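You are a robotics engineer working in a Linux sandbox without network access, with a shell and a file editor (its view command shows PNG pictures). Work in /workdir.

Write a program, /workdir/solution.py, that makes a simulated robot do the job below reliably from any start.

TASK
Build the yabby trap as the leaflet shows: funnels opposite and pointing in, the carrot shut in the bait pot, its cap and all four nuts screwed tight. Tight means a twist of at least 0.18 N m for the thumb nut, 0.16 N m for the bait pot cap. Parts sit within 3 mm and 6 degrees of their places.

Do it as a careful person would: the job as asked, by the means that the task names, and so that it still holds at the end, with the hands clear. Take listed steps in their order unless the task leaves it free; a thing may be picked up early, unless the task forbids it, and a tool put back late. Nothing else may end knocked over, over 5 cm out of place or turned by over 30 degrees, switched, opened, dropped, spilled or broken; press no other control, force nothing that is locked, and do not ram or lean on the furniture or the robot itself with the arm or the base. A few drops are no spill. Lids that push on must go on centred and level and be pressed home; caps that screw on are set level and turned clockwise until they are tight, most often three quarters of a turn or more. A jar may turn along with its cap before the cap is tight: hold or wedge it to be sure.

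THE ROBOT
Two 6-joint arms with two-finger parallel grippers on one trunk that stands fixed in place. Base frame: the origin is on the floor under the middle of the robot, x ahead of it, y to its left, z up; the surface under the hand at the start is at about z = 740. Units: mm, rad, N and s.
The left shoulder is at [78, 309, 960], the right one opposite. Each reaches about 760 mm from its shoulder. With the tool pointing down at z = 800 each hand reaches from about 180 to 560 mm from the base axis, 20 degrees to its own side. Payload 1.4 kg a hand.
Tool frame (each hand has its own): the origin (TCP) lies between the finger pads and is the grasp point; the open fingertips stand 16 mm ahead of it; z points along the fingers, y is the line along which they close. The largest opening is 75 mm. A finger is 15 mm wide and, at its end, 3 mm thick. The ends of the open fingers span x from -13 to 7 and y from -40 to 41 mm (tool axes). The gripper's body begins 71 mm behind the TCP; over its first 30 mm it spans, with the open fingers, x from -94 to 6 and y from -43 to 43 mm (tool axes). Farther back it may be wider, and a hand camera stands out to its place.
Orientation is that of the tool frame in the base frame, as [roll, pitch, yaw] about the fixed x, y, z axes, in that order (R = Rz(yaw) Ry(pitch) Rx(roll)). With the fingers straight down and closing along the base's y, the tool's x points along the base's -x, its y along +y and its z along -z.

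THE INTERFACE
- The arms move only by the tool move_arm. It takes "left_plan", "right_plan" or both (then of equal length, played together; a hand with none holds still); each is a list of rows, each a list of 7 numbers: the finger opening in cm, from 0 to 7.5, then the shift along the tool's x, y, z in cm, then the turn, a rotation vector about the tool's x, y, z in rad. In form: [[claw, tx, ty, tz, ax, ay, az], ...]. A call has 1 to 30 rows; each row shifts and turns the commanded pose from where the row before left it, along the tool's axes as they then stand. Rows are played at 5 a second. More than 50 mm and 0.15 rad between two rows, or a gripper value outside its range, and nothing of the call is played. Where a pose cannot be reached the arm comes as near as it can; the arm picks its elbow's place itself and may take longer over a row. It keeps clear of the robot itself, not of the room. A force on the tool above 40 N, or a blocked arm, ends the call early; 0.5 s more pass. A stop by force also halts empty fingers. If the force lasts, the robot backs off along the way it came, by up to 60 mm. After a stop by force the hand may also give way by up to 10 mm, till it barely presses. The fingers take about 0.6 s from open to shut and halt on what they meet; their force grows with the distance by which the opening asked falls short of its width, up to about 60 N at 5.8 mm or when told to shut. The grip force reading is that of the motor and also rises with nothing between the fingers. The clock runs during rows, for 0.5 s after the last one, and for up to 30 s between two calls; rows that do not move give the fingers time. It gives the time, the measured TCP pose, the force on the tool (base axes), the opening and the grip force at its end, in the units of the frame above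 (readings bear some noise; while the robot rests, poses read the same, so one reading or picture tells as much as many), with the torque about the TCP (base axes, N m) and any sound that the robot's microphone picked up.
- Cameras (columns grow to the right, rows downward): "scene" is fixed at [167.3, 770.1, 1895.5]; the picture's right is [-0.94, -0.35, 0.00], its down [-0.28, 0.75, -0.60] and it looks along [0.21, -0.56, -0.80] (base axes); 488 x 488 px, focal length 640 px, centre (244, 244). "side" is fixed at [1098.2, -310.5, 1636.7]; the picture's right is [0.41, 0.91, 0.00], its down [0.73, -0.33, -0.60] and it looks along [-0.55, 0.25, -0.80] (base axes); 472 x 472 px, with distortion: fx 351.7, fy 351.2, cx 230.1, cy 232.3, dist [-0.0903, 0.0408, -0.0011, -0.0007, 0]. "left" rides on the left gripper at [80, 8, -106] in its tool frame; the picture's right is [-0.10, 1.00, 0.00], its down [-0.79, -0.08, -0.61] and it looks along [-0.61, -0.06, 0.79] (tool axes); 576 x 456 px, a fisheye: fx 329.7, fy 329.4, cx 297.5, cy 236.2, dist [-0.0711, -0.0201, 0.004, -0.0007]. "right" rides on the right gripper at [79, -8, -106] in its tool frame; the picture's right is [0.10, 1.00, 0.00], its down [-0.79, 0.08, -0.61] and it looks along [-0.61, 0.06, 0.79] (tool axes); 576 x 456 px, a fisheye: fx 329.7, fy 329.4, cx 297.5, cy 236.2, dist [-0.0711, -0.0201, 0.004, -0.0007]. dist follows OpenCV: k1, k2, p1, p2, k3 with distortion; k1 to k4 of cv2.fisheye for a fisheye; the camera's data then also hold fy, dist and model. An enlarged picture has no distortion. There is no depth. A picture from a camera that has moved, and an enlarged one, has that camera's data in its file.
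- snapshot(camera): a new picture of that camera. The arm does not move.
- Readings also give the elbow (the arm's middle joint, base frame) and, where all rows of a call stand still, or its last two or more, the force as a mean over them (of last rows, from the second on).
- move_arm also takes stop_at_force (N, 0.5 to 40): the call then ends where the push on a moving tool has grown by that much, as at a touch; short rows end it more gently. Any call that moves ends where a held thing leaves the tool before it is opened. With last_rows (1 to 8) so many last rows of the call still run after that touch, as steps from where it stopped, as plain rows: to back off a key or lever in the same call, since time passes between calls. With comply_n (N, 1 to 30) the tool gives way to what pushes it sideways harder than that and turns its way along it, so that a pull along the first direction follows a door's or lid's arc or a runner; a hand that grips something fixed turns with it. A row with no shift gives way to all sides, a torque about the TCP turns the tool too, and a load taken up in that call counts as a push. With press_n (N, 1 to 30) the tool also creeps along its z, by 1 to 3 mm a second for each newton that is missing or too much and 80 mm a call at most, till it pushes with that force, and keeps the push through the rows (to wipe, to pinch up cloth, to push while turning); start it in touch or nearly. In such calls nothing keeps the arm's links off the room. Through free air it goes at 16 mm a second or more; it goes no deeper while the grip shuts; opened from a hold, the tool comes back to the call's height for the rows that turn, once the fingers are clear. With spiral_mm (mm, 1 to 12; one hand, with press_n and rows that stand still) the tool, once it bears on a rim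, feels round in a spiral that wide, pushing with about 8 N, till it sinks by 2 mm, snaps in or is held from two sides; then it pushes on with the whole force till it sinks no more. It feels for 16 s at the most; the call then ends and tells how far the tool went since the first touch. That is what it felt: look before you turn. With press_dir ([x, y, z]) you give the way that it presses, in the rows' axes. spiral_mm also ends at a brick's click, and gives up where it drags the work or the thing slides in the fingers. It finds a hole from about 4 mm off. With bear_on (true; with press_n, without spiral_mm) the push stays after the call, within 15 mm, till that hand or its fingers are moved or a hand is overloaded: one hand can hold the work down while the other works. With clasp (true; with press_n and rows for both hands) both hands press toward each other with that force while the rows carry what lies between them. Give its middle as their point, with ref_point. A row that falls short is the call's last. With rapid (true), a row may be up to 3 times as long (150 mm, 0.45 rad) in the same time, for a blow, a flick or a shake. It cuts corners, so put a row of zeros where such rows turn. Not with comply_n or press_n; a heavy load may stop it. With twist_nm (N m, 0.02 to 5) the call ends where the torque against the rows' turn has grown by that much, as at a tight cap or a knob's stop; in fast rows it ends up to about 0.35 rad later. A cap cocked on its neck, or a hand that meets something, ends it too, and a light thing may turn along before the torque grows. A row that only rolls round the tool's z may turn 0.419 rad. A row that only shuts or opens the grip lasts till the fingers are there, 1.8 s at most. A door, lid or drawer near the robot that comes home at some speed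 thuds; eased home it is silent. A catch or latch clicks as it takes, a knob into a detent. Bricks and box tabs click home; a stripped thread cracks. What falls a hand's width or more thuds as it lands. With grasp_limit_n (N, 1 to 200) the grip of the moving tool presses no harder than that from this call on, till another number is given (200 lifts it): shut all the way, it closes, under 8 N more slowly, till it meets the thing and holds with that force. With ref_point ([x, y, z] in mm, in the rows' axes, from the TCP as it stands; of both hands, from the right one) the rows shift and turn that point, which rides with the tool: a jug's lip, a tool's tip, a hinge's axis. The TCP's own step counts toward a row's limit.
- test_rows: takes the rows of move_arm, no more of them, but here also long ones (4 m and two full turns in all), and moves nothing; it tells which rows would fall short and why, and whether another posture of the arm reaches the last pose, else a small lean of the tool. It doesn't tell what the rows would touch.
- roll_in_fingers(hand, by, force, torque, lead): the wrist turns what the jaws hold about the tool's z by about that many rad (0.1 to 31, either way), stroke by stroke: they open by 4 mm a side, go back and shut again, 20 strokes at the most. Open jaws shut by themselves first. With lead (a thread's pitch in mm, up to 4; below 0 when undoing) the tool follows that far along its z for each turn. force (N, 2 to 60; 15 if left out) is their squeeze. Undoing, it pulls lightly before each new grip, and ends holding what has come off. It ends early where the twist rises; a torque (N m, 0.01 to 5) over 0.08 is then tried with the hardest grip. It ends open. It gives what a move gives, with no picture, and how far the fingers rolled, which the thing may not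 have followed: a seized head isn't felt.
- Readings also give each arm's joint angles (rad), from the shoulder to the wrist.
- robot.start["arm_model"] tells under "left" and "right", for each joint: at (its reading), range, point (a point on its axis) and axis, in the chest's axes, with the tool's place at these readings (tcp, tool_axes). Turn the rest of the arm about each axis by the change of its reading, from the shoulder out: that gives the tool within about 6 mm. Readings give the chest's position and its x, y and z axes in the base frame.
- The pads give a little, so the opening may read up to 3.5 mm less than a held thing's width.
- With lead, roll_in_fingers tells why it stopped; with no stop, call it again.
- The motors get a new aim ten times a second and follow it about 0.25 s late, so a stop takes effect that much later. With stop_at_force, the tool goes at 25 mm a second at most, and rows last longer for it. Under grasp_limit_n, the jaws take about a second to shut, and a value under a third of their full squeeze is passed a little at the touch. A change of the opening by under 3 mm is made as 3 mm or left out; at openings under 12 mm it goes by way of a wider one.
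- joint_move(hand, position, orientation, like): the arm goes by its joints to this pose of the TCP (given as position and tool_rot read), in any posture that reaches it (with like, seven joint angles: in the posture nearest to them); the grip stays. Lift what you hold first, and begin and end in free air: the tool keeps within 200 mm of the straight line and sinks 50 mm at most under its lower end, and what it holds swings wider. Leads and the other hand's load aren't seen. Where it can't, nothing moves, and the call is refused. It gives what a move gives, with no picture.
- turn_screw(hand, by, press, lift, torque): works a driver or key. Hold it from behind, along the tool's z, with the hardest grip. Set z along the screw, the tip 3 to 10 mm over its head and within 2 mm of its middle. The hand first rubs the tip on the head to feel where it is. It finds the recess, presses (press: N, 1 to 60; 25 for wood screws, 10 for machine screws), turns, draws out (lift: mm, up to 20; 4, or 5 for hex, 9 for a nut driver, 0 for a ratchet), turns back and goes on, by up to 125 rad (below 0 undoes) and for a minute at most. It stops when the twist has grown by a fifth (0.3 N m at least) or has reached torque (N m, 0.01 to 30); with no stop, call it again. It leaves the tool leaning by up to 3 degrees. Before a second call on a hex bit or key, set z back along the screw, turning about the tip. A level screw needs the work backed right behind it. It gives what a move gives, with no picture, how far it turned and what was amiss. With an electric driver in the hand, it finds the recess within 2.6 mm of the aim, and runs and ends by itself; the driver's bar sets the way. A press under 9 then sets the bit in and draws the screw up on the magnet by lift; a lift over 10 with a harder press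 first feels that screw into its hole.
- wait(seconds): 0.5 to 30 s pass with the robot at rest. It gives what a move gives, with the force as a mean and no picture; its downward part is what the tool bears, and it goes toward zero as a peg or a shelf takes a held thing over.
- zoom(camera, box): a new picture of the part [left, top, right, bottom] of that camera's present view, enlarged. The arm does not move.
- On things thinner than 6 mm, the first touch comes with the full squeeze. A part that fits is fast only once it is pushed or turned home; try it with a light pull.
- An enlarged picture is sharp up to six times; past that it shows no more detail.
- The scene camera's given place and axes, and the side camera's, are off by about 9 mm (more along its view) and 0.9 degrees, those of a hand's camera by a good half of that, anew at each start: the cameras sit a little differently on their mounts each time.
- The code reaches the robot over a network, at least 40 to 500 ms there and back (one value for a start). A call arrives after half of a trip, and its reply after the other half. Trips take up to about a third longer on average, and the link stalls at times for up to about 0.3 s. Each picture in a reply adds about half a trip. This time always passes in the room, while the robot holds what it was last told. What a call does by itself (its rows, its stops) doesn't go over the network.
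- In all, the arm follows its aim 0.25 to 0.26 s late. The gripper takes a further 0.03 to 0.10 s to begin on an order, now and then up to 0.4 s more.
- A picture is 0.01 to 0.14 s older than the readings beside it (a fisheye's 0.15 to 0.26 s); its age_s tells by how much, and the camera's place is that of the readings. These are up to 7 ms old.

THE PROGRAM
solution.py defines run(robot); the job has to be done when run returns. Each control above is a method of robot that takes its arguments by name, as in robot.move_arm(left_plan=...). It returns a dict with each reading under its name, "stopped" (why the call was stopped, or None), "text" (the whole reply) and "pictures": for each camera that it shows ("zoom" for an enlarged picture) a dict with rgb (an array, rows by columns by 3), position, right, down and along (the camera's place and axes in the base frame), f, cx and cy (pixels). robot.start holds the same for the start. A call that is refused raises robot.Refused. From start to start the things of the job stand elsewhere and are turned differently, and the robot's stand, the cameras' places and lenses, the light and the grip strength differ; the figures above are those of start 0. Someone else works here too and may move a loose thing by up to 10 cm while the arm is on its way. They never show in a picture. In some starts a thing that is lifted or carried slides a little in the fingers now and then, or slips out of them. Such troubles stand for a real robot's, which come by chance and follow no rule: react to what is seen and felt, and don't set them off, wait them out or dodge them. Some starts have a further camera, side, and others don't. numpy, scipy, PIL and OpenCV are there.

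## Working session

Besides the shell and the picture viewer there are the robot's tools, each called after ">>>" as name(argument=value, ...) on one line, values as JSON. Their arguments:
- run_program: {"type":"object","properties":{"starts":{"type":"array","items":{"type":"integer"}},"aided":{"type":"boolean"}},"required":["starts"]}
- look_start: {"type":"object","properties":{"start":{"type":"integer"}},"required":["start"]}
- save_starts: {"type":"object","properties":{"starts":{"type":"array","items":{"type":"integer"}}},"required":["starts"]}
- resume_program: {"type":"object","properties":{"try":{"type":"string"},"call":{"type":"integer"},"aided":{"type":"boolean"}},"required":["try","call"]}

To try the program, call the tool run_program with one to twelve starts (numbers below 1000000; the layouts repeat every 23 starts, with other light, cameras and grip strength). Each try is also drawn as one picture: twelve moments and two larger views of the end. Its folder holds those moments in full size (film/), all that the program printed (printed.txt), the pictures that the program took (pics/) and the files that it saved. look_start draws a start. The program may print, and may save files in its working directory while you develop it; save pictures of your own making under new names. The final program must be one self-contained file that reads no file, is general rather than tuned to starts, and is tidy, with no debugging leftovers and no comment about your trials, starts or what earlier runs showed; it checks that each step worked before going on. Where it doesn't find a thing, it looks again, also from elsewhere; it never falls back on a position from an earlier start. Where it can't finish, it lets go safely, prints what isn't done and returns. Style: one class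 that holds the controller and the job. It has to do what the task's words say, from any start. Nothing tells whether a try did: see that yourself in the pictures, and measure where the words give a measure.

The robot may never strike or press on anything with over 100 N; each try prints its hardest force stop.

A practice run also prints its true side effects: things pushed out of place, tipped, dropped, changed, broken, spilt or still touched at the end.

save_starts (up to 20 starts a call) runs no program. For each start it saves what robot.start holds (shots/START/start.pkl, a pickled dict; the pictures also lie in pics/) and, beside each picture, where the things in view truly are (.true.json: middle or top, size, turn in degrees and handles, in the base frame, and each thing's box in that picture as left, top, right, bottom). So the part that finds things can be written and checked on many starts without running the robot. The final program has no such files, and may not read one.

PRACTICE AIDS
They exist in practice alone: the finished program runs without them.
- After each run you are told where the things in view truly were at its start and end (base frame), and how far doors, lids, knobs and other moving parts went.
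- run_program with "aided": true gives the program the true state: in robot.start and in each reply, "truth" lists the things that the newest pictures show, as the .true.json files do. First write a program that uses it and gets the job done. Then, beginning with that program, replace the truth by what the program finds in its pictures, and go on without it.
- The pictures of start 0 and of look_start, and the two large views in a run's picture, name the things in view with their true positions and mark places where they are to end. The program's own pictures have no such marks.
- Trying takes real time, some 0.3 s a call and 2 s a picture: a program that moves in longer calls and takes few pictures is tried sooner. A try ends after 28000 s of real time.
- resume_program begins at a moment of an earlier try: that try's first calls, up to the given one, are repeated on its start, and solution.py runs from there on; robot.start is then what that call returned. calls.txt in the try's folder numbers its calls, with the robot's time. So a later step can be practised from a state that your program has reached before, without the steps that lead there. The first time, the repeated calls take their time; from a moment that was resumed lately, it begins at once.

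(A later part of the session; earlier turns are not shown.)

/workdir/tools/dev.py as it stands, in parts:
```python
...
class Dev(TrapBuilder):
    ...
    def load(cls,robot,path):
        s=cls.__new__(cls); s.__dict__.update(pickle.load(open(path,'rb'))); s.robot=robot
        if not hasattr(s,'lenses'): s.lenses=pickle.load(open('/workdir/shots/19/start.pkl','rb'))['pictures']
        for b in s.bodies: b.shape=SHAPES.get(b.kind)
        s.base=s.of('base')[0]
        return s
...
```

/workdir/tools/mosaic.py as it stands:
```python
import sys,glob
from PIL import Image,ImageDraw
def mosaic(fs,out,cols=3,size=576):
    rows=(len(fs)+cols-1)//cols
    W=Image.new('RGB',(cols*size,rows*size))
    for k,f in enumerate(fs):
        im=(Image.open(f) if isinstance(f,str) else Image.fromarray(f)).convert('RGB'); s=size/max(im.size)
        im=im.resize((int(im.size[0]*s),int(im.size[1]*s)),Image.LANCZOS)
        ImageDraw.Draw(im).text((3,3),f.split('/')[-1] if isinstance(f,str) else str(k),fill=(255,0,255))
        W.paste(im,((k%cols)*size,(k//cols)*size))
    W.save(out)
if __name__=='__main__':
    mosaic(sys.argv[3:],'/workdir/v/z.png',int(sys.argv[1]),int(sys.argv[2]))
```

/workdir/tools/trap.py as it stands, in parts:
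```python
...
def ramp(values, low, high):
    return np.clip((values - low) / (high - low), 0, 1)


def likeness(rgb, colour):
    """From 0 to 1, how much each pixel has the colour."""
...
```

>>> run_program(starts=[0,1,2,3,4,5,6,7,8,9,10,11], aided=true)

```text
start 0: the program ran to its end; ended at 44 s after 32 calls; force stops 0; side effects: none; picture: runs/028_start0/film.png
truly, at the start (base frame, mm): yabby trap base middle [588.0, -44.0, 811.0], turned -91.0 degrees; corner post middle [363.0, 331.0, 796.0], turned -104.0 degrees; mesh wall middle [550.0, 136.0, 800.0], turned 4.0 degrees; corner post middle [613.0, 405.0, 796.0], turned -123.0 degrees; mesh wall middle [546.0, 190.0, 800.0], turned 4.0 degrees; corner post middle [481.0, 392.0, 796.0], turned -119.0 degrees; funnel wall middle [541.0, 253.0, 800.0], turned 4.0 degrees; corner post middle [535.0, 365.0, 796.0], turned -114.0 degrees; funnel wall middle [537.0, 307.0, 800.0], turned 4.0 degrees; carrot chunk middle [399.0, -448.0, 764.0], turned 129.0 degrees; top rim middle [716.0, -431.0, 764.0], turned -1.0 degrees; thumb nut middle [566.0, -226.0, 746.0], turned -148.0 degrees; thumb nut middle [497.0, -278.0, 746.0], turned -42.0 degrees; thumb nut middle [361.0, 4.0, 746.0], turned -156.0 degrees; thumb nut middle [508.0, -442.0, 746.0], turned -153.0 degrees; bait pot cap middle [364.0, -307.0, 752.0], turned -96.0 degrees
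truly, at the end (base frame, mm): yabby trap base middle [588.0, -44.0, 811.0], turned -91.0 degrees; corner post middle [363.0, 331.0, 796.0], turned -104.0 degrees; mesh wall middle [550.0, 136.0, 800.0], turned 4.0 degrees; corner post middle [613.0, 405.0, 796.0], turned -123.0 degrees; mesh wall middle [546.0, 190.0, 800.0], turned 4.0 degrees; corner post middle [481.0, 392.0, 796.0], turned -119.0 degrees; funnel wall middle [541.0, 253.0, 800.0], turned 4.0 degrees; corner post middle [535.0, 365.0, 796.0], turned -114.0 degrees; funnel wall middle [537.0, 307.0, 800.0], turned 4.0 degrees; carrot chunk middle [399.0, -448.0, 764.0], turned 129.0 degrees; top rim middle [716.0, -431.0, 764.0], turned -1.0 degrees; thumb nut middle [566.0, -226.0, 746.0], turned -148.0 degrees; thumb nut middle [497.0, -278.0, 746.0], turned -42.0 degrees; thumb nut middle [361.0, 4.0, 746.0], turned -156.0 degrees; thumb nut middle [508.0, -442.0, 746.0], turned -153.0 degrees; bait pot cap middle [364.0, -307.0, 752.0], turned -96.0 degrees
  fit 1 pic None left fingers OK match 0.82 n 105 surprise 2.3 stout -0.1 move [ -0.03  -0.09  -0.17   2.4   -1.7  -10.11] (0.28s)
  fit 2 pic None right fingers OK match 0.86 n 94 surprise 2.4 stout 0.4 move [-0.51 -0.07  0.14 -5.43  4.66  7.34] (0.22s)
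44.3

start 1: the program ran to its end; ended at 48 s after 32 calls; force stops 0; side effects: none; picture: runs/028_start1/film.png
truly, at the start (base frame, mm): yabby trap base middle [571.0, 102.0, 811.0], turned -82.0 degrees; corner post middle [348.0, 592.0, 796.0], turned -88.0 degrees; mesh wall middle [502.0, 292.0, 800.0], turned 3.0 degrees; corner post middle [309.0, 486.0, 796.0], turned -111.0 degrees; mesh wall middle [500.0, 346.0, 800.0], turned 3.0 degrees; corner post middle [482.0, 614.0, 796.0], turned -59.0 degrees; funnel wall middle [496.0, 409.0, 800.0], turned 3.0 degrees; corner post middle [510.0, 537.0, 796.0], turned -80.0 degrees; funnel wall middle [494.0, 463.0, 800.0], turned 3.0 degrees; carrot chunk middle [639.0, -403.0, 764.0], turned -81.0 degrees; top rim middle [585.0, -207.0, 764.0], turned -81.0 degrees; thumb nut middle [310.0, -175.0, 746.0], turned -104.0 degrees; thumb nut middle [558.0, -501.0, 746.0], turned 53.0 degrees; thumb nut middle [329.0, -18.0, 746.0], turned 48.0 degrees; thumb nut middle [318.0, 119.0, 746.0], turned 136.0 degrees; bait pot cap middle [382.0, -145.0, 752.0], turned -89.0 degrees
truly, at the end (base frame, mm): yabby trap base middle [571.0, 102.0, 811.0], turned -82.0 degrees; corner post middle [348.0, 592.0, 796.0], turned -88.0 degrees; mesh wall middle [502.0, 292.0, 800.0], turned 3.0 degrees; corner post middle [309.0, 486.0, 796.0], turned -111.0 degrees; mesh wall middle [500.0, 346.0, 800.0], turned 3.0 degrees; corner post middle [482.0, 614.0, 796.0], turned -59.0 degrees; funnel wall middle [496.0, 409.0, 800.0], turned 3.0 degrees; corner post middle [510.0, 537.0, 796.0], turned -80.0 degrees; funnel wall middle [494.0, 463.0, 800.0], turned 3.0 degrees; carrot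 chunk middle [639.0, -403.0, 764.0], turned -81.0 degrees; top rim middle [585.0, -207.0, 764.0], turned -81.0 degrees; thumb nut middle [310.0, -175.0, 746.0], turned -104.0 degrees; thumb nut middle [558.0, -501.0, 746.0], turned 53.0 degrees; thumb nut middle [329.0, -18.0, 746.0], turned 48.0 degrees; thumb nut middle [318.0, 119.0, 746.0], turned 136.0 degrees; bait pot cap middle [382.0, -145.0, 752.0], turned -89.0 degrees
  fit 1 pic None left fingers OK match 0.83 n 94 surprise 2.2 stout 0.2 move [-0.09 -0.35  0.41 -7.82 -0.5   3.55] (0.26s)
  fit 2 pic None right fingers OK match 0.81 n 101 surprise 1.1 stout 0.2 move [ 0.16  0.18 -0.09  2.27 -0.31 -4.  ] (0.22s)
47.5

start 2: the program ran to its end; ended at 45 s after 32 calls; force stops 0; side effects: none; picture: runs/028_start2/film.png
truly, at the start (base frame, mm): yabby trap base middle [610.0, 52.0, 811.0], turned -97.0 degrees; corner post middle [351.0, 443.0, 796.0], turned -120.0 degrees; mesh wall middle [556.0, 237.0, 800.0], turned 4.0 degrees; corner post middle [391.0, 382.0, 796.0], turned -98.0 degrees; mesh wall middle [552.0, 291.0, 800.0], turned 4.0 degrees; corner post middle [443.0, 519.0, 796.0], turned -52.0 degrees; funnel wall middle [548.0, 354.0, 800.0], turned 4.0 degrees; corner post middle [661.0, 483.0, 796.0], turned -82.0 degrees; funnel wall middle [544.0, 407.0, 800.0], turned 4.0 degrees; carrot chunk middle [493.0, -367.0, 764.0], turned 157.0 degrees; top rim middle [740.0, -278.0, 764.0], turned -17.0 degrees; thumb nut middle [504.0, -247.0, 746.0], turned 36.0 degrees; thumb nut middle [368.0, -115.0, 746.0], turned 107.0 degrees; thumb nut middle [248.0, -197.0, 746.0], turned 43.0 degrees; thumb nut middle [517.0, -525.0, 746.0], turned 108.0 degrees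; bait pot cap middle [365.0, -267.0, 752.0], turned -46.0 degrees
truly, at the end (base frame, mm): yabby trap base middle [610.0, 52.0, 811.0], turned -97.0 degrees; corner post middle [351.0, 443.0, 796.0], turned -120.0 degrees; mesh wall middle [556.0, 237.0, 800.0], turned 4.0 degrees; corner post middle [391.0, 382.0, 796.0], turned -98.0 degrees; mesh wall middle [552.0, 291.0, 800.0], turned 4.0 degrees; corner post middle [443.0, 519.0, 796.0], turned -52.0 degrees; funnel wall middle [548.0, 354.0, 800.0], turned 4.0 degrees; corner post middle [661.0, 483.0, 796.0], turned -82.0 degrees; funnel wall middle [544.0, 407.0, 800.0], turned 4.0 degrees; carrot chunk middle [493.0, -367.0, 764.0], turned 157.0 degrees; top rim middle [740.0, -278.0, 764.0], turned -17.0 degrees; thumb nut middle [504.0, -247.0, 746.0], turned 36.0 degrees; thumb nut middle [368.0, -115.0, 746.0], turned 107.0 degrees; thumb nut middle [248.0, -197.0, 746.0], turned 43.0 degrees; thumb nut middle [517.0, -525.0, 746.0], turned 108.0 degrees; bait pot cap middle [365.0, -267.0, 752.0], turned -46.0 degrees
  fit 1 pic None left fingers OK match 0.85 n 100 surprise 2.6 stout 0.5 move [-0.63 -0.04  0.58  4.58 -0.04  0.71] (0.26s)
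  fit 2 pic None right fingers OK match 0.84 n 96 surprise 1.2 stout 0.0 move [-0.3  -0.04  0.11 -4.07  0.95  1.68] (0.23s)
45.3

start 3: the program ran to its end; ended at 49 s after 32 calls; force stops 0; side effects: none; picture: runs/028_start3/film.png
truly, at the start (base frame, mm): yabby trap base middle [423.0, 211.0, 811.0], turned -93.0 degrees; corner post middle [316.0, 569.0, 796.0], turned -85.0 degrees; mesh wall middle [509.0, 383.0, 800.0], turned -1.0 degrees; corner post middle [360.0, 636.0, 796.0], turned -127.0 degrees; mesh wall middle [510.0, 437.0, 800.0], turned -1.0 degrees; corner post middle [549.0, 694.0, 796.0], turned -83.0 degrees; funnel wall middle [511.0, 501.0, 800.0], turned -1.0 degrees; corner post middle [365.0, 535.0, 796.0], turned -79.0 degrees; funnel wall middle [512.0, 555.0, 800.0], turned -1.0 degrees; carrot chunk middle [453.0, -284.0, 764.0], turned 124.0 degrees; top rim middle [725.0, -97.0, 764.0], turned -15.0 degrees; thumb nut middle [320.0, -119.0, 746.0], turned 15.0 degrees; thumb nut middle [652.0, 108.0, 746.0], turned -66.0 degrees; thumb nut middle [314.0, -5.0, 746.0], turned -105.0 degrees; thumb nut middle [506.0, -56.0, 746.0], turned -143.0 degrees; bait pot cap middle [650.0, -304.0, 752.0], turned 5.0 degrees
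truly, at the end (base frame, mm): yabby trap base middle [423.0, 211.0, 811.0], turned -93.0 degrees; corner post middle [316.0, 569.0, 796.0], turned -85.0 degrees; mesh wall middle [509.0, 383.0, 800.0], turned -1.0 degrees; corner post middle [360.0, 636.0, 796.0], turned -127.0 degrees; mesh wall middle [510.0, 437.0, 800.0], turned -1.0 degrees; corner post middle [549.0, 694.0, 796.0], turned -83.0 degrees; funnel wall middle [511.0, 501.0, 800.0], turned -1.0 degrees; corner post middle [365.0, 535.0, 796.0], turned -79.0 degrees; funnel wall middle [512.0, 555.0, 800.0], turned -1.0 degrees; carrot chunk middle [453.0, -284.0, 764.0], turned 124.0 degrees; top rim middle [725.0, -97.0, 764.0], turned -15.0 degrees; thumb nut middle [320.0, -119.0, 746.0], turned 15.0 degrees; thumb nut middle [652.0, 108.0, 746.0], turned -66.0 degrees; thumb nut middle [314.0, -5.0, 746.0], turned -105.0 degrees; thumb nut middle [506.0, -56.0, 746.0], turned -143.0 degrees; bait pot cap middle [650.0, -304.0, 752.0], turned 5.0 degrees
  fit 1 pic None left fingers OK match 0.82 n 95 surprise 3.0 stout 0.4 move [ 0.23 -0.22  0.78 -7.76 -3.79  0.07] (0.27s)
  fit 2 pic None right fingers OK match 0.84 n 102 surprise 1.0 stout -0.0 move [ 0.01 -0.21 -0.26  1.44  1.15 -1.78] (0.21s)
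48.4

start 4: the program ran to its end; ended at 45 s after 32 calls; force stops 0; side effects: none; picture: runs/028_start4/film.png
truly, at the start (base frame, mm): yabby trap base middle [606.0, -49.0, 811.0], turned -89.0 degrees; corner post middle [521.0, 467.0, 796.0], turned -111.0 degrees; mesh wall middle [494.0, 129.0, 800.0], turned -1.0 degrees; corner post middle [418.0, 389.0, 796.0], turned -115.0 degrees; mesh wall middle [495.0, 183.0, 800.0], turned -1.0 degrees; corner post middle [670.0, 317.0, 796.0], turned -111.0 degrees; funnel wall middle [497.0, 246.0, 800.0], turned -1.0 degrees; corner post middle [479.0, 369.0, 796.0], turned -51.0 degrees; funnel wall middle [498.0, 300.0, 800.0], turned -1.0 degrees; carrot chunk middle [533.0, -380.0, 764.0], turned 58.0 degrees; top rim middle [771.0, -362.0, 764.0], turned -178.0 degrees; thumb nut middle [478.0, -237.0, 746.0], turned -108.0 degrees; thumb nut middle [343.0, -131.0, 746.0], turned -6.0 degrees; thumb nut middle [427.0, -232.0, 746.0], turned 114.0 degrees; thumb nut middle [457.0, -523.0, 746.0], turned 138.0 degrees; bait pot cap middle [394.0, -373.0, 752.0], turned 146.0 degrees
truly, at the end (base frame, mm): yabby trap base middle [606.0, -49.0, 811.0], turned -89.0 degrees; corner post middle [521.0, 467.0, 796.0], turned -111.0 degrees; mesh wall middle [494.0, 129.0, 800.0], turned -1.0 degrees; corner post middle [418.0, 389.0, 796.0], turned -115.0 degrees; mesh wall middle [495.0, 183.0, 800.0], turned -1.0 degrees; corner post middle [670.0, 317.0, 796.0], turned -111.0 degrees; funnel wall middle [497.0, 246.0, 800.0], turned -1.0 degrees; corner post middle [479.0, 369.0, 796.0], turned -51.0 degrees; funnel wall middle [498.0, 300.0, 800.0], turned -1.0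 degrees; carrot chunk middle [533.0, -380.0, 764.0], turned 58.0 degrees; top rim middle [771.0, -362.0, 764.0], turned -178.0 degrees; thumb nut middle [478.0, -237.0, 746.0], turned -108.0 degrees; thumb nut middle [343.0, -131.0, 746.0], turned -6.0 degrees; thumb nut middle [427.0, -232.0, 746.0], turned 114.0 degrees; thumb nut middle [457.0, -523.0, 746.0], turned 138.0 degrees; bait pot cap middle [394.0, -373.0, 752.0], turned 146.0 degrees
  fit 1 pic None left fingers OK match 0.87 n 100 surprise 2.1 stout 0.1 move [ 0.63  0.18 -0.4  -0.87 -0.08 -2.46] (0.26s)
  fit 2 pic None right fingers OK match 0.80 n 95 surprise 1.5 stout -0.1 move [-0.02  0.04 -0.08 -5.88  1.57  2.31] (0.21s)
45.2

start 5: the program ran to its end; ended at 49 s after 32 calls; force stops 0; side effects: none; picture: runs/028_start5/film.png
truly, at the start (base frame, mm): yabby trap base middle [602.0, 49.0, 811.0], turned -96.0 degrees; corner post middle [605.0, 546.0, 796.0], turned -99.0 degrees; mesh wall middle [485.0, 238.0, 800.0], turned 1.0 degrees; corner post middle [452.0, 489.0, 796.0], turned -122.0 degrees; mesh wall middle [484.0, 292.0, 800.0], turned 1.0 degrees; corner post middle [675.0, 458.0, 796.0], turned -99.0 degrees; funnel wall middle [482.0, 355.0, 800.0], turned 1.0 degrees; corner post middle [665.0, 374.0, 796.0], turned -88.0 degrees; funnel wall middle [481.0, 409.0, 800.0], turned 1.0 degrees; carrot chunk middle [407.0, -459.0, 764.0], turned -143.0 degrees; top rim middle [632.0, -261.0, 764.0], turned -99.0 degrees; thumb nut middle [354.0, -55.0, 746.0], turned -68.0 degrees; thumb nut middle [275.0, -283.0, 746.0], turned 133.0 degrees; thumb nut middle [328.0, -266.0, 746.0], turned -25.0 degrees; thumb nut middle [420.0, -136.0, 746.0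], turned 14.0 degrees; bait pot cap middle [550.0, -496.0, 752.0], turned 33.0 degrees
truly, at the end (base frame, mm): yabby trap base middle [602.0, 49.0, 811.0], turned -96.0 degrees; corner post middle [605.0, 546.0, 796.0], turned -99.0 degrees; mesh wall middle [485.0, 238.0, 800.0], turned 1.0 degrees; corner post middle [452.0, 489.0, 796.0], turned -122.0 degrees; mesh wall middle [484.0, 292.0, 800.0], turned 1.0 degrees; corner post middle [675.0, 458.0, 796.0], turned -99.0 degrees; funnel wall middle [482.0, 355.0, 800.0], turned 1.0 degrees; corner post middle [665.0, 374.0, 796.0], turned -88.0 degrees; funnel wall middle [481.0, 409.0, 800.0], turned 1.0 degrees; carrot chunk middle [407.0, -459.0, 764.0], turned -143.0 degrees; top rim middle [632.0, -261.0, 764.0], turned -99.0 degrees; thumb nut middle [354.0, -55.0, 746.0], turned -68.0 degrees; thumb nut middle [275.0, -283.0, 746.0], turned 133.0 degrees; thumb nut middle [328.0, -266.0, 746.0], turned -25.0 degrees; thumb nut middle [420.0, -136.0, 746.0], turned 14.0 degrees; bait pot cap middle [550.0, -496.0, 752.0], turned 33.0 degrees
  fit 1 pic None left fingers OK match 0.77 n 99 surprise 1.2 stout -0.7 move [ 0.03 -0.35  0.05  0.75 -1.18 -1.01] (0.32s)
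  fit 2 pic None right fingers OK match 0.82 n 101 surprise 2.6 stout 0.0 move [-0.93 -0.15  0.29  3.42  1.06 -2.92] (0.26s)
48.3

start 6: the program ran to its end; ended at 51 s after 32 calls; force stops 0; side effects: none; picture: runs/028_start6/film.png
truly, at the start (base frame, mm): yabby trap base middle [583.0, 15.0, 811.0], turned -91.0 degrees; corner post middle [438.0, 491.0, 796.0], turned -123.0 degrees; mesh wall middle [565.0, 194.0, 800.0], turned 0.0 degrees; corner post middle [422.0, 372.0, 796.0], turned -116.0 degrees; mesh wall middle [565.0, 248.0, 800.0], turned 0.0 degrees; corner post middle [485.0, 441.0, 796.0], turned -64.0 degrees; funnel wall middle [566.0, 311.0, 800.0], turned 0.0 degrees; corner post middle [414.0, 280.0, 796.0], turned -55.0 degrees; funnel wall middle [566.0, 365.0, 800.0], turned 0.0 degrees; carrot chunk middle [538.0, -314.0, 764.0], turned 155.0 degrees; top rim middle [719.0, -310.0, 764.0], turned -97.0 degrees; thumb nut middle [334.0, -155.0, 746.0], turned -2.0 degrees; thumb nut middle [417.0, -84.0, 746.0], turned 126.0 degrees; thumb nut middle [323.0, -413.0, 746.0], turned 98.0 degrees; thumb nut middle [378.0, -310.0, 746.0], turned 19.0 degrees; bait pot cap middle [392.0, -546.0, 752.0], turned -72.0 degrees
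truly, at the end (base frame, mm): yabby trap base middle [583.0, 15.0, 811.0], turned -91.0 degrees; corner post middle [438.0, 491.0, 796.0], turned -123.0 degrees; mesh wall middle [565.0, 194.0, 800.0], turned 0.0 degrees; corner post middle [422.0, 372.0, 796.0], turned -116.0 degrees; mesh wall middle [565.0, 248.0, 800.0], turned 0.0 degrees; corner post middle [485.0, 441.0, 796.0], turned -64.0 degrees; funnel wall middle [566.0, 311.0, 800.0], turned 0.0 degrees; corner post middle [414.0, 280.0, 796.0], turned -55.0 degrees; funnel wall middle [566.0, 365.0, 800.0], turned 0.0 degrees; carrot chunk middle [538.0, -314.0, 764.0], turned 155.0 degrees; top rim middle [719.0, -310.0, 764.0], turned -97.0 degrees; thumb nut middle [334.0, -155.0, 746.0], turned -2.0 degrees; thumb nut middle [417.0, -84.0, 746.0], turned 126.0 degrees; thumb nut middle [323.0, -413.0, 746.0], turned 98.0 degrees; thumb nut middle [378.0, -310.0, 746.0], turned 19.0 degrees; bait pot cap middle [392.0, -546.0, 752.0], turned -72.0 degrees
  fit 1 pic None left fingers OK match 0.87 n 99 surprise 3.0 stout -0.0 move [-0.75 -0.37  0.22 -4.73  2.42 -5.47] (0.24s)
  fit 2 pic None right fingers OK match 0.84 n 99 surprise 2.1 stout -0.1 move [-0.28 -0.14 -0.47  3.65  4.51 -0.04] (0.25s)
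50.2

start 7: the program ran to its end; ended at 49 s after 32 calls; force stops 0; side effects: none; picture: runs/028_start7/film.png
truly, at the start (base frame, mm): yabby trap base middle [573.0, 49.0, 811.0], turned -97.0 degrees; corner post middle [593.0, 548.0, 796.0], turned -85.0 degrees; mesh wall middle [519.0, 238.0, 800.0], turned -4.0 degrees; corner post middle [398.0, 469.0, 796.0], turned -81.0 degrees; mesh wall middle [523.0, 292.0, 800.0], turned -4.0 degrees; corner post middle [463.0, 466.0, 796.0], turned -130.0 degrees; funnel wall middle [527.0, 355.0, 800.0], turned -4.0 degrees; corner post middle [528.0, 506.0, 796.0], turned -104.0 degrees; funnel wall middle [531.0, 409.0, 800.0], turned -4.0 degrees; carrot chunk middle [584.0, -427.0, 764.0], turned 130.0 degrees; top rim middle [663.0, -255.0, 764.0], turned -89.0 degrees; thumb nut middle [420.0, -177.0, 746.0], turned 24.0 degrees; thumb nut middle [379.0, 56.0, 746.0], turned -157.0 degrees; thumb nut middle [272.0, -194.0, 746.0], turned 66.0 degrees; thumb nut middle [384.0, -335.0, 746.0], turned 134.0 degrees; bait pot cap middle [468.0, -329.0, 752.0], turned 106.0 degrees
truly, at the end (base frame, mm): yabby trap base middle [573.0, 49.0, 811.0], turned -97.0 degrees; corner post middle [593.0, 548.0, 796.0], turned -85.0 degrees; mesh wall middle [519.0, 238.0, 800.0], turned -4.0 degrees; corner post middle [398.0, 469.0, 796.0], turned -81.0 degrees; mesh wall middle [523.0, 292.0, 800.0], turned -4.0 degrees; corner post middle [463.0, 466.0, 796.0], turned -130.0 degrees; funnel wall middle [527.0, 355.0, 800.0], turned -4.0 degrees; corner post middle [528.0, 506.0, 796.0], turned -104.0 degrees; funnel wall middle [531.0, 409.0, 800.0], turned -4.0 degrees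; carrot chunk middle [584.0, -427.0, 764.0], turned 130.0 degrees; top rim middle [663.0, -255.0, 764.0], turned -89.0 degrees; thumb nut middle [420.0, -177.0, 746.0], turned 24.0 degrees; thumb nut middle [379.0, 56.0, 746.0], turned -157.0 degrees; thumb nut middle [272.0, -194.0, 746.0], turned 66.0 degrees; thumb nut middle [384.0, -335.0, 746.0], turned 134.0 degrees; bait pot cap middle [468.0, -329.0, 752.0], turned 106.0 degrees
  fit 1 pic None left fingers OK match 0.85 n 95 surprise 2.9 stout 0.2 move [-0.78 -0.18  0.14  1.99  6.75  3.25] (0.32s)
  fit 2 pic None right fingers OK match 0.83 n 99 surprise 2.9 stout 0.2 move [ 0.23 -0.6  -0.36 -4.25  3.77 -6.12] (0.30s)
48.3

start 8: the program ran to its end; ended at 50 s after 32 calls; force stops 0; side effects: none; picture: runs/028_start8/film.png
truly, at the start (base frame, mm): yabby trap base middle [570.0, 112.0, 811.0], turned -91.0 degrees; corner post middle [354.0, 558.0, 796.0], turned -113.0 degrees; mesh wall middle [552.0, 291.0, 800.0], turned -3.0 degrees; corner post middle [416.0, 526.0, 796.0], turned -131.0 degrees; mesh wall middle [555.0, 345.0, 800.0], turned -3.0 degrees; corner post middle [663.0, 607.0, 796.0], turned -75.0 degrees; funnel wall middle [558.0, 408.0, 800.0], turned -3.0 degrees; corner post middle [573.0, 527.0, 796.0], turned -58.0 degrees; funnel wall middle [561.0, 462.0, 800.0], turned -3.0 degrees; carrot chunk middle [435.0, -298.0, 764.0], turned 106.0 degrees; top rim middle [677.0, -171.0, 764.0], turned -96.0 degrees; thumb nut middle [405.0, -93.0, 746.0], turned -32.0 degrees; thumb nut middle [487.0, -459.0, 746.0], turned 125.0 degrees; thumb nut middle [351.0, -255.0, 746.0], turned 115.0 degrees; thumb nut middle [384.0, -346.0, 746.0], turned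 -76.0 degrees; bait pot cap middle [329.0, -63.0, 752.0], turned 61.0 degrees
truly, at the end (base frame, mm): yabby trap base middle [570.0, 112.0, 811.0], turned -91.0 degrees; corner post middle [354.0, 558.0, 796.0], turned -113.0 degrees; mesh wall middle [552.0, 291.0, 800.0], turned -3.0 degrees; corner post middle [416.0, 526.0, 796.0], turned -131.0 degrees; mesh wall middle [555.0, 345.0, 800.0], turned -3.0 degrees; corner post middle [663.0, 607.0, 796.0], turned -75.0 degrees; funnel wall middle [558.0, 408.0, 800.0], turned -3.0 degrees; corner post middle [573.0, 527.0, 796.0], turned -58.0 degrees; funnel wall middle [561.0, 462.0, 800.0], turned -3.0 degrees; carrot chunk middle [435.0, -298.0, 764.0], turned 106.0 degrees; top rim middle [677.0, -171.0, 764.0], turned -96.0 degrees; thumb nut middle [405.0, -93.0, 746.0], turned -32.0 degrees; thumb nut middle [487.0, -459.0, 746.0], turned 125.0 degrees; thumb nut middle [351.0, -255.0, 746.0], turned 115.0 degrees; thumb nut middle [384.0, -346.0, 746.0], turned -76.0 degrees; bait pot cap middle [329.0, -63.0, 752.0], turned 61.0 degrees
  fit 1 pic None left fingers OK match 0.84 n 106 surprise 2.3 stout 0.3 move [-0.25  0.46 -0.07  7.26  2.46 -6.7 ] (0.31s)
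  fit 2 pic None right fingers OK match 0.88 n 101 surprise 2.7 stout 0.4 move [-0.46  0.43  0.47 -0.38 -1.66 -5.92] (0.26s)
49.2

start 9: the program ran to its end; ended at 49 s after 32 calls; force stops 0; side effects: none; picture: runs/028_start9/film.png
truly, at the start (base frame, mm): yabby trap base middle [500.0, 213.0, 811.0], turned -91.0 degrees; corner post middle [473.0, 721.0, 796.0], turned -109.0 degrees; mesh wall middle [529.0, 382.0, 800.0], turned 0.0 degrees; corner post middle [308.0, 600.0, 796.0], turned -127.0 degrees; mesh wall middle [529.0, 436.0, 800.0], turned 0.0 degrees; corner post middle [619.0, 690.0, 796.0], turned -72.0 degrees; funnel wall middle [529.0, 499.0, 800.0], turned 0.0 degrees; corner post middle [355.0, 481.0, 796.0], turned -108.0 degrees; funnel wall middle [528.0, 553.0, 800.0], turned 0.0 degrees; carrot chunk middle [619.0, -342.0, 764.0], turned 176.0 degrees; top rim middle [594.0, -134.0, 764.0], turned 103.0 degrees; thumb nut middle [277.0, -70.0, 746.0], turned 116.0 degrees; thumb nut middle [338.0, 207.0, 746.0], turned 115.0 degrees; thumb nut middle [361.0, -115.0, 746.0], turned -118.0 degrees; thumb nut middle [327.0, -318.0, 746.0], turned -157.0 degrees; bait pot cap middle [369.0, -229.0, 752.0], turned -146.0 degrees
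truly, at the end (base frame, mm): yabby trap base middle [500.0, 213.0, 811.0], turned -91.0 degrees; corner post middle [473.0, 721.0, 796.0], turned -109.0 degrees; mesh wall middle [529.0, 382.0, 800.0], turned 0.0 degrees; corner post middle [308.0, 600.0, 796.0], turned -127.0 degrees; mesh wall middle [529.0, 436.0, 800.0], turned 0.0 degrees; corner post middle [619.0, 690.0, 796.0], turned -72.0 degrees; funnel wall middle [529.0, 499.0, 800.0], turned 0.0 degrees; corner post middle [355.0, 481.0, 796.0], turned -108.0 degrees; funnel wall middle [528.0, 553.0, 800.0], turned 0.0 degrees; carrot chunk middle [619.0, -342.0, 764.0], turned 176.0 degrees; top rim middle [594.0, -134.0, 764.0], turned 103.0 degrees; thumb nut middle [277.0, -70.0, 746.0], turned 116.0 degrees; thumb nut middle [338.0, 207.0, 746.0], turned 115.0 degrees; thumb nut middle [361.0, -115.0, 746.0], turned -118.0 degrees; thumb nut middle [327.0, -318.0, 746.0], turned -157.0 degrees; bait pot cap middle [369.0, -229.0, 752.0], turned -146.0 degrees
  fit 1 pic None left fingers OK match 0.83 n 98 surprise 1.8 stout 0.2 move [ 0.37  0.17  0.24  1.41 -5.    2.03] (0.27s)
  fit 2 pic None right fingers OK match 0.84 n 105 surprise 1.8 stout 0.3 move [-0.31 -0.14  0.19  5.12 -0.85 -6.02] (0.25s)
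49.0

start 10: the program ran to its end; ended at 49 s after 32 calls; force stops 0; side effects: none; picture: runs/028_start10/film.png
truly, at the start (base frame, mm): yabby trap base middle [573.0, -42.0, 811.0], turned -95.0 degrees; corner post middle [413.0, 367.0, 796.0], turned -79.0 degrees; mesh wall middle [567.0, 139.0, 800.0], turned 4.0 degrees; corner post middle [397.0, 314.0, 796.0], turned -84.0 degrees; mesh wall middle [563.0, 192.0, 800.0], turned 4.0 degrees; corner post middle [485.0, 381.0, 796.0], turned -126.0 degrees; funnel wall middle [558.0, 255.0, 800.0], turned 4.0 degrees; corner post middle [595.0, 385.0, 796.0], turned -102.0 degrees; funnel wall middle [554.0, 309.0, 800.0], turned 4.0 degrees; carrot chunk middle [289.0, -198.0, 764.0], turned 18.0 degrees; top rim middle [645.0, -330.0, 764.0], turned -1.0 degrees; thumb nut middle [468.0, -232.0, 746.0], turned -70.0 degrees; thumb nut middle [365.0, 7.0, 746.0], turned -90.0 degrees; thumb nut middle [402.0, -223.0, 746.0], turned 99.0 degrees; thumb nut middle [530.0, -572.0, 746.0], turned 79.0 degrees; bait pot cap middle [445.0, -491.0, 752.0], turned -138.0 degrees
truly, at the end (base frame, mm): yabby trap base middle [573.0, -42.0, 811.0], turned -95.0 degrees; corner post middle [413.0, 367.0, 796.0], turned -79.0 degrees; mesh wall middle [567.0, 139.0, 800.0], turned 4.0 degrees; corner post middle [397.0, 314.0, 796.0], turned -84.0 degrees; mesh wall middle [563.0, 192.0, 800.0], turned 4.0 degrees; corner post middle [485.0, 381.0, 796.0], turned -126.0 degrees; funnel wall middle [558.0, 255.0, 800.0], turned 4.0 degrees; corner post middle [595.0, 385.0, 796.0], turned -102.0 degrees; funnel wall middle [554.0, 309.0, 800.0], turned 4.0 degrees; carrot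 chunk middle [289.0, -198.0, 764.0], turned 18.0 degrees; top rim middle [645.0, -330.0, 764.0], turned -1.0 degrees; thumb nut middle [468.0, -232.0, 746.0], turned -70.0 degrees; thumb nut middle [365.0, 7.0, 746.0], turned -90.0 degrees; thumb nut middle [402.0, -223.0, 746.0], turned 99.0 degrees; thumb nut middle [530.0, -572.0, 746.0], turned 79.0 degrees; bait pot cap middle [445.0, -491.0, 752.0], turned -138.0 degrees
  fit 1 pic None left fingers OK match 0.80 n 98 surprise 1.4 stout -0.1 move [-0.15  0.42  0.24 -0.92 -1.4   1.68] (0.30s)
  fit 2 pic None right fingers OK match 0.81 n 98 surprise 1.4 stout 0.2 move [-0.01  0.39 -0.23 -0.37 -1.93  0.44] (0.23s)
48.8

start 11: the program ran to its end; ended at 50 s after 32 calls; force stops 0; side effects: none; picture: runs/028_start11/film.png
truly, at the start (base frame, mm): yabby trap base middle [638.0, 105.0, 811.0], turned -87.0 degrees; corner post middle [407.0, 534.0, 796.0], turned -88.0 degrees; mesh wall middle [472.0, 279.0, 800.0], turned -3.0 degrees; corner post middle [488.0, 553.0, 796.0], turned -84.0 degrees; mesh wall middle [475.0, 333.0, 800.0], turned -3.0 degrees; corner post middle [636.0, 560.0, 796.0], turned -110.0 degrees; funnel wall middle [478.0, 396.0, 800.0], turned -3.0 degrees; corner post middle [486.0, 501.0, 796.0], turned -91.0 degrees; funnel wall middle [481.0, 450.0, 800.0], turned -3.0 degrees; carrot chunk middle [382.0, -206.0, 764.0], turned 148.0 degrees; top rim middle [664.0, -214.0, 764.0], turned -93.0 degrees; thumb nut middle [436.0, 88.0, 746.0], turned 17.0 degrees; thumb nut middle [281.0, -305.0, 746.0], turned 141.0 degrees; thumb nut middle [406.0, -118.0, 746.0], turned 120.0 degrees; thumb nut middle [370.0, -7.0, 746.0], turned -115.0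 degrees; bait pot cap middle [456.0, -192.0, 752.0], turned -9.0 degrees
truly, at the end (base frame, mm): yabby trap base middle [638.0, 105.0, 811.0], turned -87.0 degrees; corner post middle [407.0, 534.0, 796.0], turned -88.0 degrees; mesh wall middle [472.0, 279.0, 800.0], turned -3.0 degrees; corner post middle [488.0, 553.0, 796.0], turned -84.0 degrees; mesh wall middle [475.0, 333.0, 800.0], turned -3.0 degrees; corner post middle [636.0, 560.0, 796.0], turned -110.0 degrees; funnel wall middle [478.0, 396.0, 800.0], turned -3.0 degrees; corner post middle [486.0, 501.0, 796.0], turned -91.0 degrees; funnel wall middle [481.0, 450.0, 800.0], turned -3.0 degrees; carrot chunk middle [382.0, -206.0, 764.0], turned 148.0 degrees; top rim middle [664.0, -214.0, 764.0], turned -93.0 degrees; thumb nut middle [436.0, 88.0, 746.0], turned 17.0 degrees; thumb nut middle [281.0, -305.0, 746.0], turned 141.0 degrees; thumb nut middle [406.0, -118.0, 746.0], turned 120.0 degrees; thumb nut middle [370.0, -7.0, 746.0], turned -115.0 degrees; bait pot cap middle [456.0, -192.0, 752.0], turned -9.0 degrees
  fit 1 pic None left fingers OK match 0.80 n 93 surprise 2.1 stout 0.2 move [ 0.28  0.4   0.24 -3.52 -2.92  7.46] (0.29s)
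  fit 2 pic None right fingers OK match 0.85 n 107 surprise 3.0 stout -0.0 move [ -0.4    0.18  -0.32   6.43   5.61 -10.54] (0.25s)
49.1
```

>>> run_program(starts=[19,22], aided=true)

```text
start 19: the program ran to its end; ended at 49 s after 32 calls; force stops 0; side effects: none; picture: runs/029_start19/film.png
truly, at the start (base frame, mm): yabby trap base middle [301.0, 7.0, 811.0], turned -177.0 degrees; corner post middle [362.0, 451.0, 796.0], turned -102.0 degrees; mesh wall middle [556.0, 143.0, 800.0], turned 2.0 degrees; corner post middle [420.0, 386.0, 796.0], turned -99.0 degrees; mesh wall middle [554.0, 197.0, 800.0], turned 2.0 degrees; corner post middle [465.0, 511.0, 796.0], turned -89.0 degrees; funnel wall middle [551.0, 260.0, 800.0], turned 2.0 degrees; corner post middle [354.0, 334.0, 796.0], turned -70.0 degrees; funnel wall middle [550.0, 314.0, 800.0], turned 2.0 degrees; carrot chunk middle [428.0, -336.0, 764.0], turned -105.0 degrees; top rim middle [767.0, -253.0, 764.0], turned -5.0 degrees; thumb nut middle [344.0, -422.0, 746.0], turned 110.0 degrees; thumb nut middle [302.0, -204.0, 746.0], turned 41.0 degrees; thumb nut middle [543.0, -369.0, 746.0], turned -108.0 degrees; thumb nut middle [521.0, -574.0, 746.0], turned -37.0 degrees; bait pot cap middle [497.0, -134.0, 752.0], turned -16.0 degrees
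truly, at the end (base frame, mm): yabby trap base middle [301.0, 7.0, 811.0], turned -177.0 degrees; corner post middle [362.0, 451.0, 796.0], turned -102.0 degrees; mesh wall middle [556.0, 143.0, 800.0], turned 2.0 degrees; corner post middle [420.0, 386.0, 796.0], turned -99.0 degrees; mesh wall middle [554.0, 197.0, 800.0], turned 2.0 degrees; corner post middle [465.0, 511.0, 796.0], turned -89.0 degrees; funnel wall middle [551.0, 260.0, 800.0], turned 2.0 degrees; corner post middle [354.0, 334.0, 796.0], turned -70.0 degrees; funnel wall middle [550.0, 314.0, 800.0], turned 2.0 degrees; carrot chunk middle [428.0, -336.0, 764.0], turned -105.0 degrees; top rim middle [767.0, -253.0, 764.0], turned -5.0 degrees; thumb nut middle [344.0, -422.0, 746.0], turned 110.0 degrees; thumb nut middle [302.0, -204.0, 746.0], turned 41.0 degrees; thumb nut middle [543.0, -369.0, 746.0], turned -108.0 degrees; thumb nut middle [521.0, -574.0, 746.0], turned -37.0 degrees; bait pot cap middle [497.0, -134.0, 752.0], turned -16.0 degrees
  fit 1 pic None left fingers OK match 0.85 n 103 surprise 1.9 stout -0.3 move [ 0.19 -0.15  0.34  5.17 -2.69 -5.18] (0.22s)
  fit 2 pic None right fingers OK match 0.88 n 106 surprise 2.4 stout -0.4 move [ 0.27 -0.3   0.21  6.03 -5.04 -6.88] (0.19s)
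48.3

start 22: the program ran to its end; ended at 46 s after 32 calls; force stops 0; side effects: none; picture: runs/029_start22/film.png
truly, at the start (base frame, mm): yabby trap base middle [411.0, 402.0, 811.0], turned -41.0 degrees; corner post middle [-20.0, 568.0, 796.0], turned -61.0 degrees; mesh wall middle [254.0, 525.0, 800.0], turned 44.0 degrees; corner post middle [40.0, 547.0, 796.0], turned -61.0 degrees; mesh wall middle [216.0, 564.0, 800.0], turned 44.0 degrees; corner post middle [-25.0, 627.0, 796.0], turned -81.0 degrees; funnel wall middle [172.0, 610.0, 800.0], turned 44.0 degrees; corner post middle [94.0, 700.0, 796.0], turned -63.0 degrees; funnel wall middle [135.0, 648.0, 800.0], turned 44.0 degrees; carrot chunk middle [391.0, -82.0, 764.0], turned 70.0 degrees; top rim middle [592.0, 165.0, 764.0], turned -48.0 degrees; thumb nut middle [279.0, 213.0, 746.0], turned -79.0 degrees; thumb nut middle [273.0, 121.0, 746.0], turned 49.0 degrees; thumb nut middle [476.0, 44.0, 746.0], turned 28.0 degrees; thumb nut middle [247.0, 161.0, 746.0], turned 159.0 degrees; bait pot cap middle [665.0, -51.0, 752.0], turned 80.0 degrees
truly, at the end (base frame, mm): yabby trap base middle [411.0, 402.0, 811.0], turned -41.0 degrees; corner post middle [-20.0, 568.0, 796.0], turned -61.0 degrees; mesh wall middle [254.0, 525.0, 800.0], turned 44.0 degrees; corner post middle [40.0, 547.0, 796.0], turned -61.0 degrees; mesh wall middle [216.0, 564.0, 800.0], turned 44.0 degrees; corner post middle [-25.0, 627.0, 796.0], turned -81.0 degrees; funnel wall middle [172.0, 610.0, 800.0], turned 44.0 degrees; corner post middle [94.0, 700.0, 796.0], turned -63.0 degrees; funnel wall middle [135.0, 648.0, 800.0], turned 44.0 degrees; carrot chunk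 middle [391.0, -82.0, 764.0], turned 70.0 degrees; top rim middle [592.0, 165.0, 764.0], turned -48.0 degrees; thumb nut middle [279.0, 213.0, 746.0], turned -79.0 degrees; thumb nut middle [273.0, 121.0, 746.0], turned 49.0 degrees; thumb nut middle [476.0, 44.0, 746.0], turned 28.0 degrees; thumb nut middle [247.0, 161.0, 746.0], turned 159.0 degrees; bait pot cap middle [665.0, -51.0, 752.0], turned 80.0 degrees
  fit 1 pic None left fingers OK match 0.84 n 98 surprise 1.8 stout 0.2 move [ 0.25 -0.33  0.04 -1.98  3.76 -1.48] (0.20s)
  fit 2 pic None right fingers OK match 0.85 n 101 surprise 2.0 stout 0.2 move [-0.68  0.07  0.15  4.26  1.24 -3.5 ] (0.20s)
45.7
```

```bash
cd /workdir; cat > tools/sv.py <<'E'
import pickle,sys,glob
from mosaic import mosaic
d=pickle.load(open(glob.glob('/workdir/runs/02[89]_start%s/survey.pkl'%sys.argv[1])[0],'rb'))
mosaic([e['pic']['rgb'] for e in d],'/workdir/v/z.png',4,440)
E
python3 tools/sv.py 9
```

```text
(no output)
```

View /workdir/v/z.png

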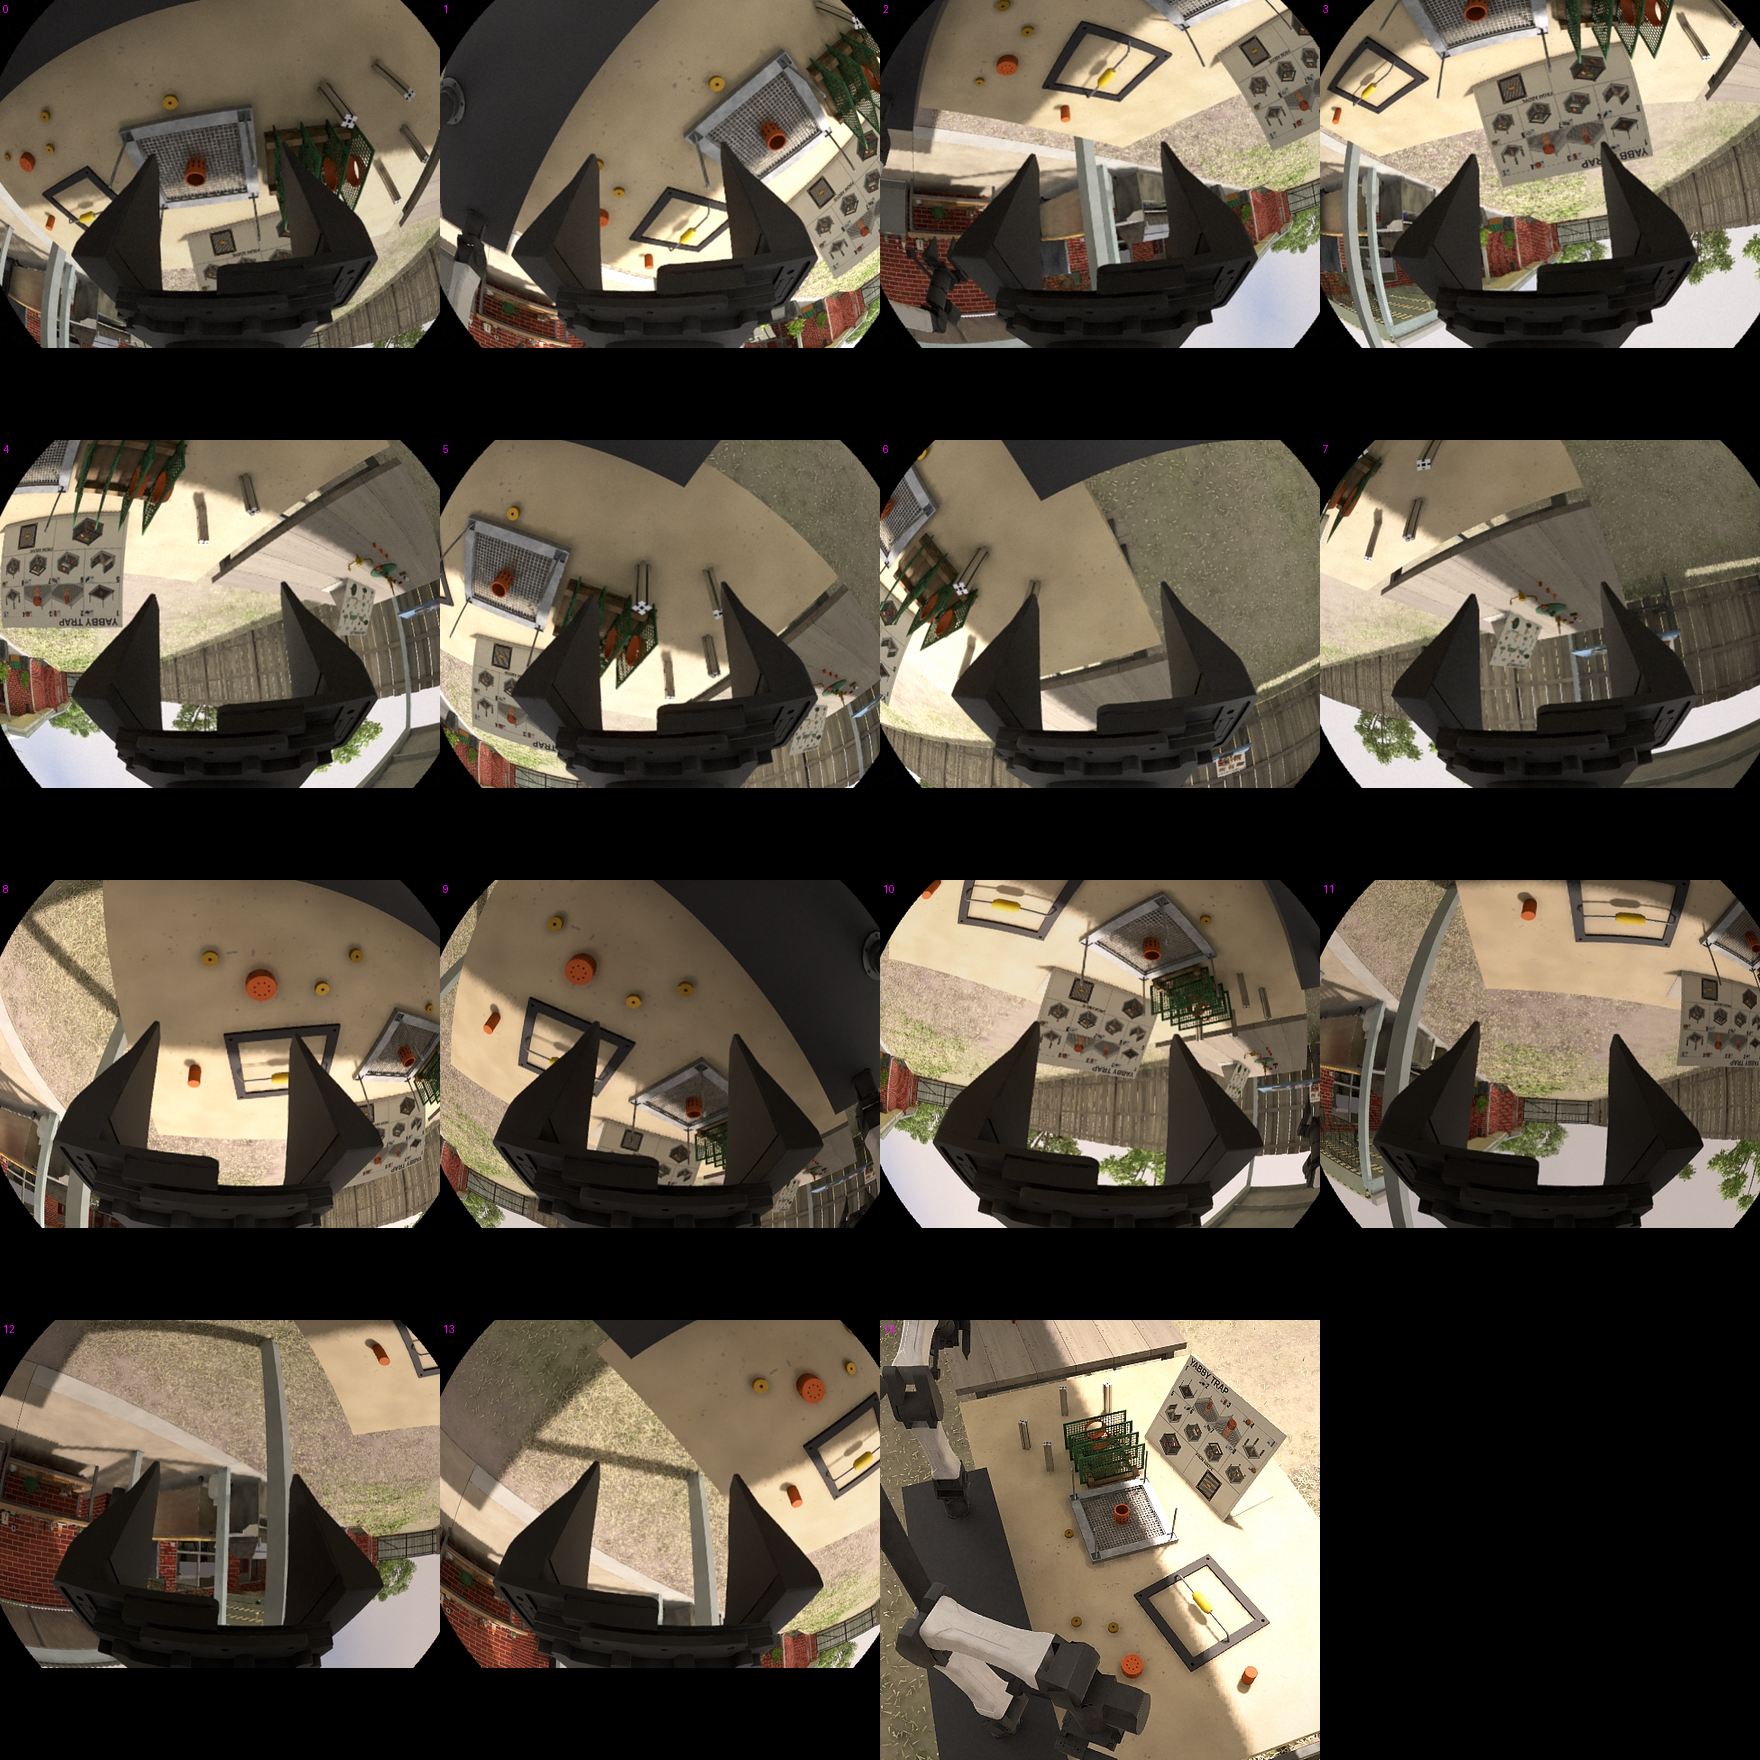

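```bash
cd /workdir; cat > tools/sv2.py <<'E'
from dev import *
import glob
from mosaic import mosaic
ims=[]
for n,k in ((0,5),(2,14),(9,4),(22,5),(7,9),(11,14)):
    d=pickle.load(open(glob.glob('/workdir/runs/02[89]_start%s/survey.pkl'%n)[0],'rb'))
    rgb=d[k]['pic']['rgb']; f=rgb.astype(np.float32)+6
    r,g,b=np.moveaxis(f,-1,0)
    ims+= [rgb, np.uint8(255*np.dstack([likeness(rgb,'orange'),likeness(rgb,'green'),likeness(rgb,'brass')])), np.uint8(np.dstack([255*ramp((b-r)/(b+r),-.2,.05)]*3))]
mosaic(ims,'/workdir/v/z.png',6,330)
E
python3 tools/sv2.py
```

```text
(no output)
```

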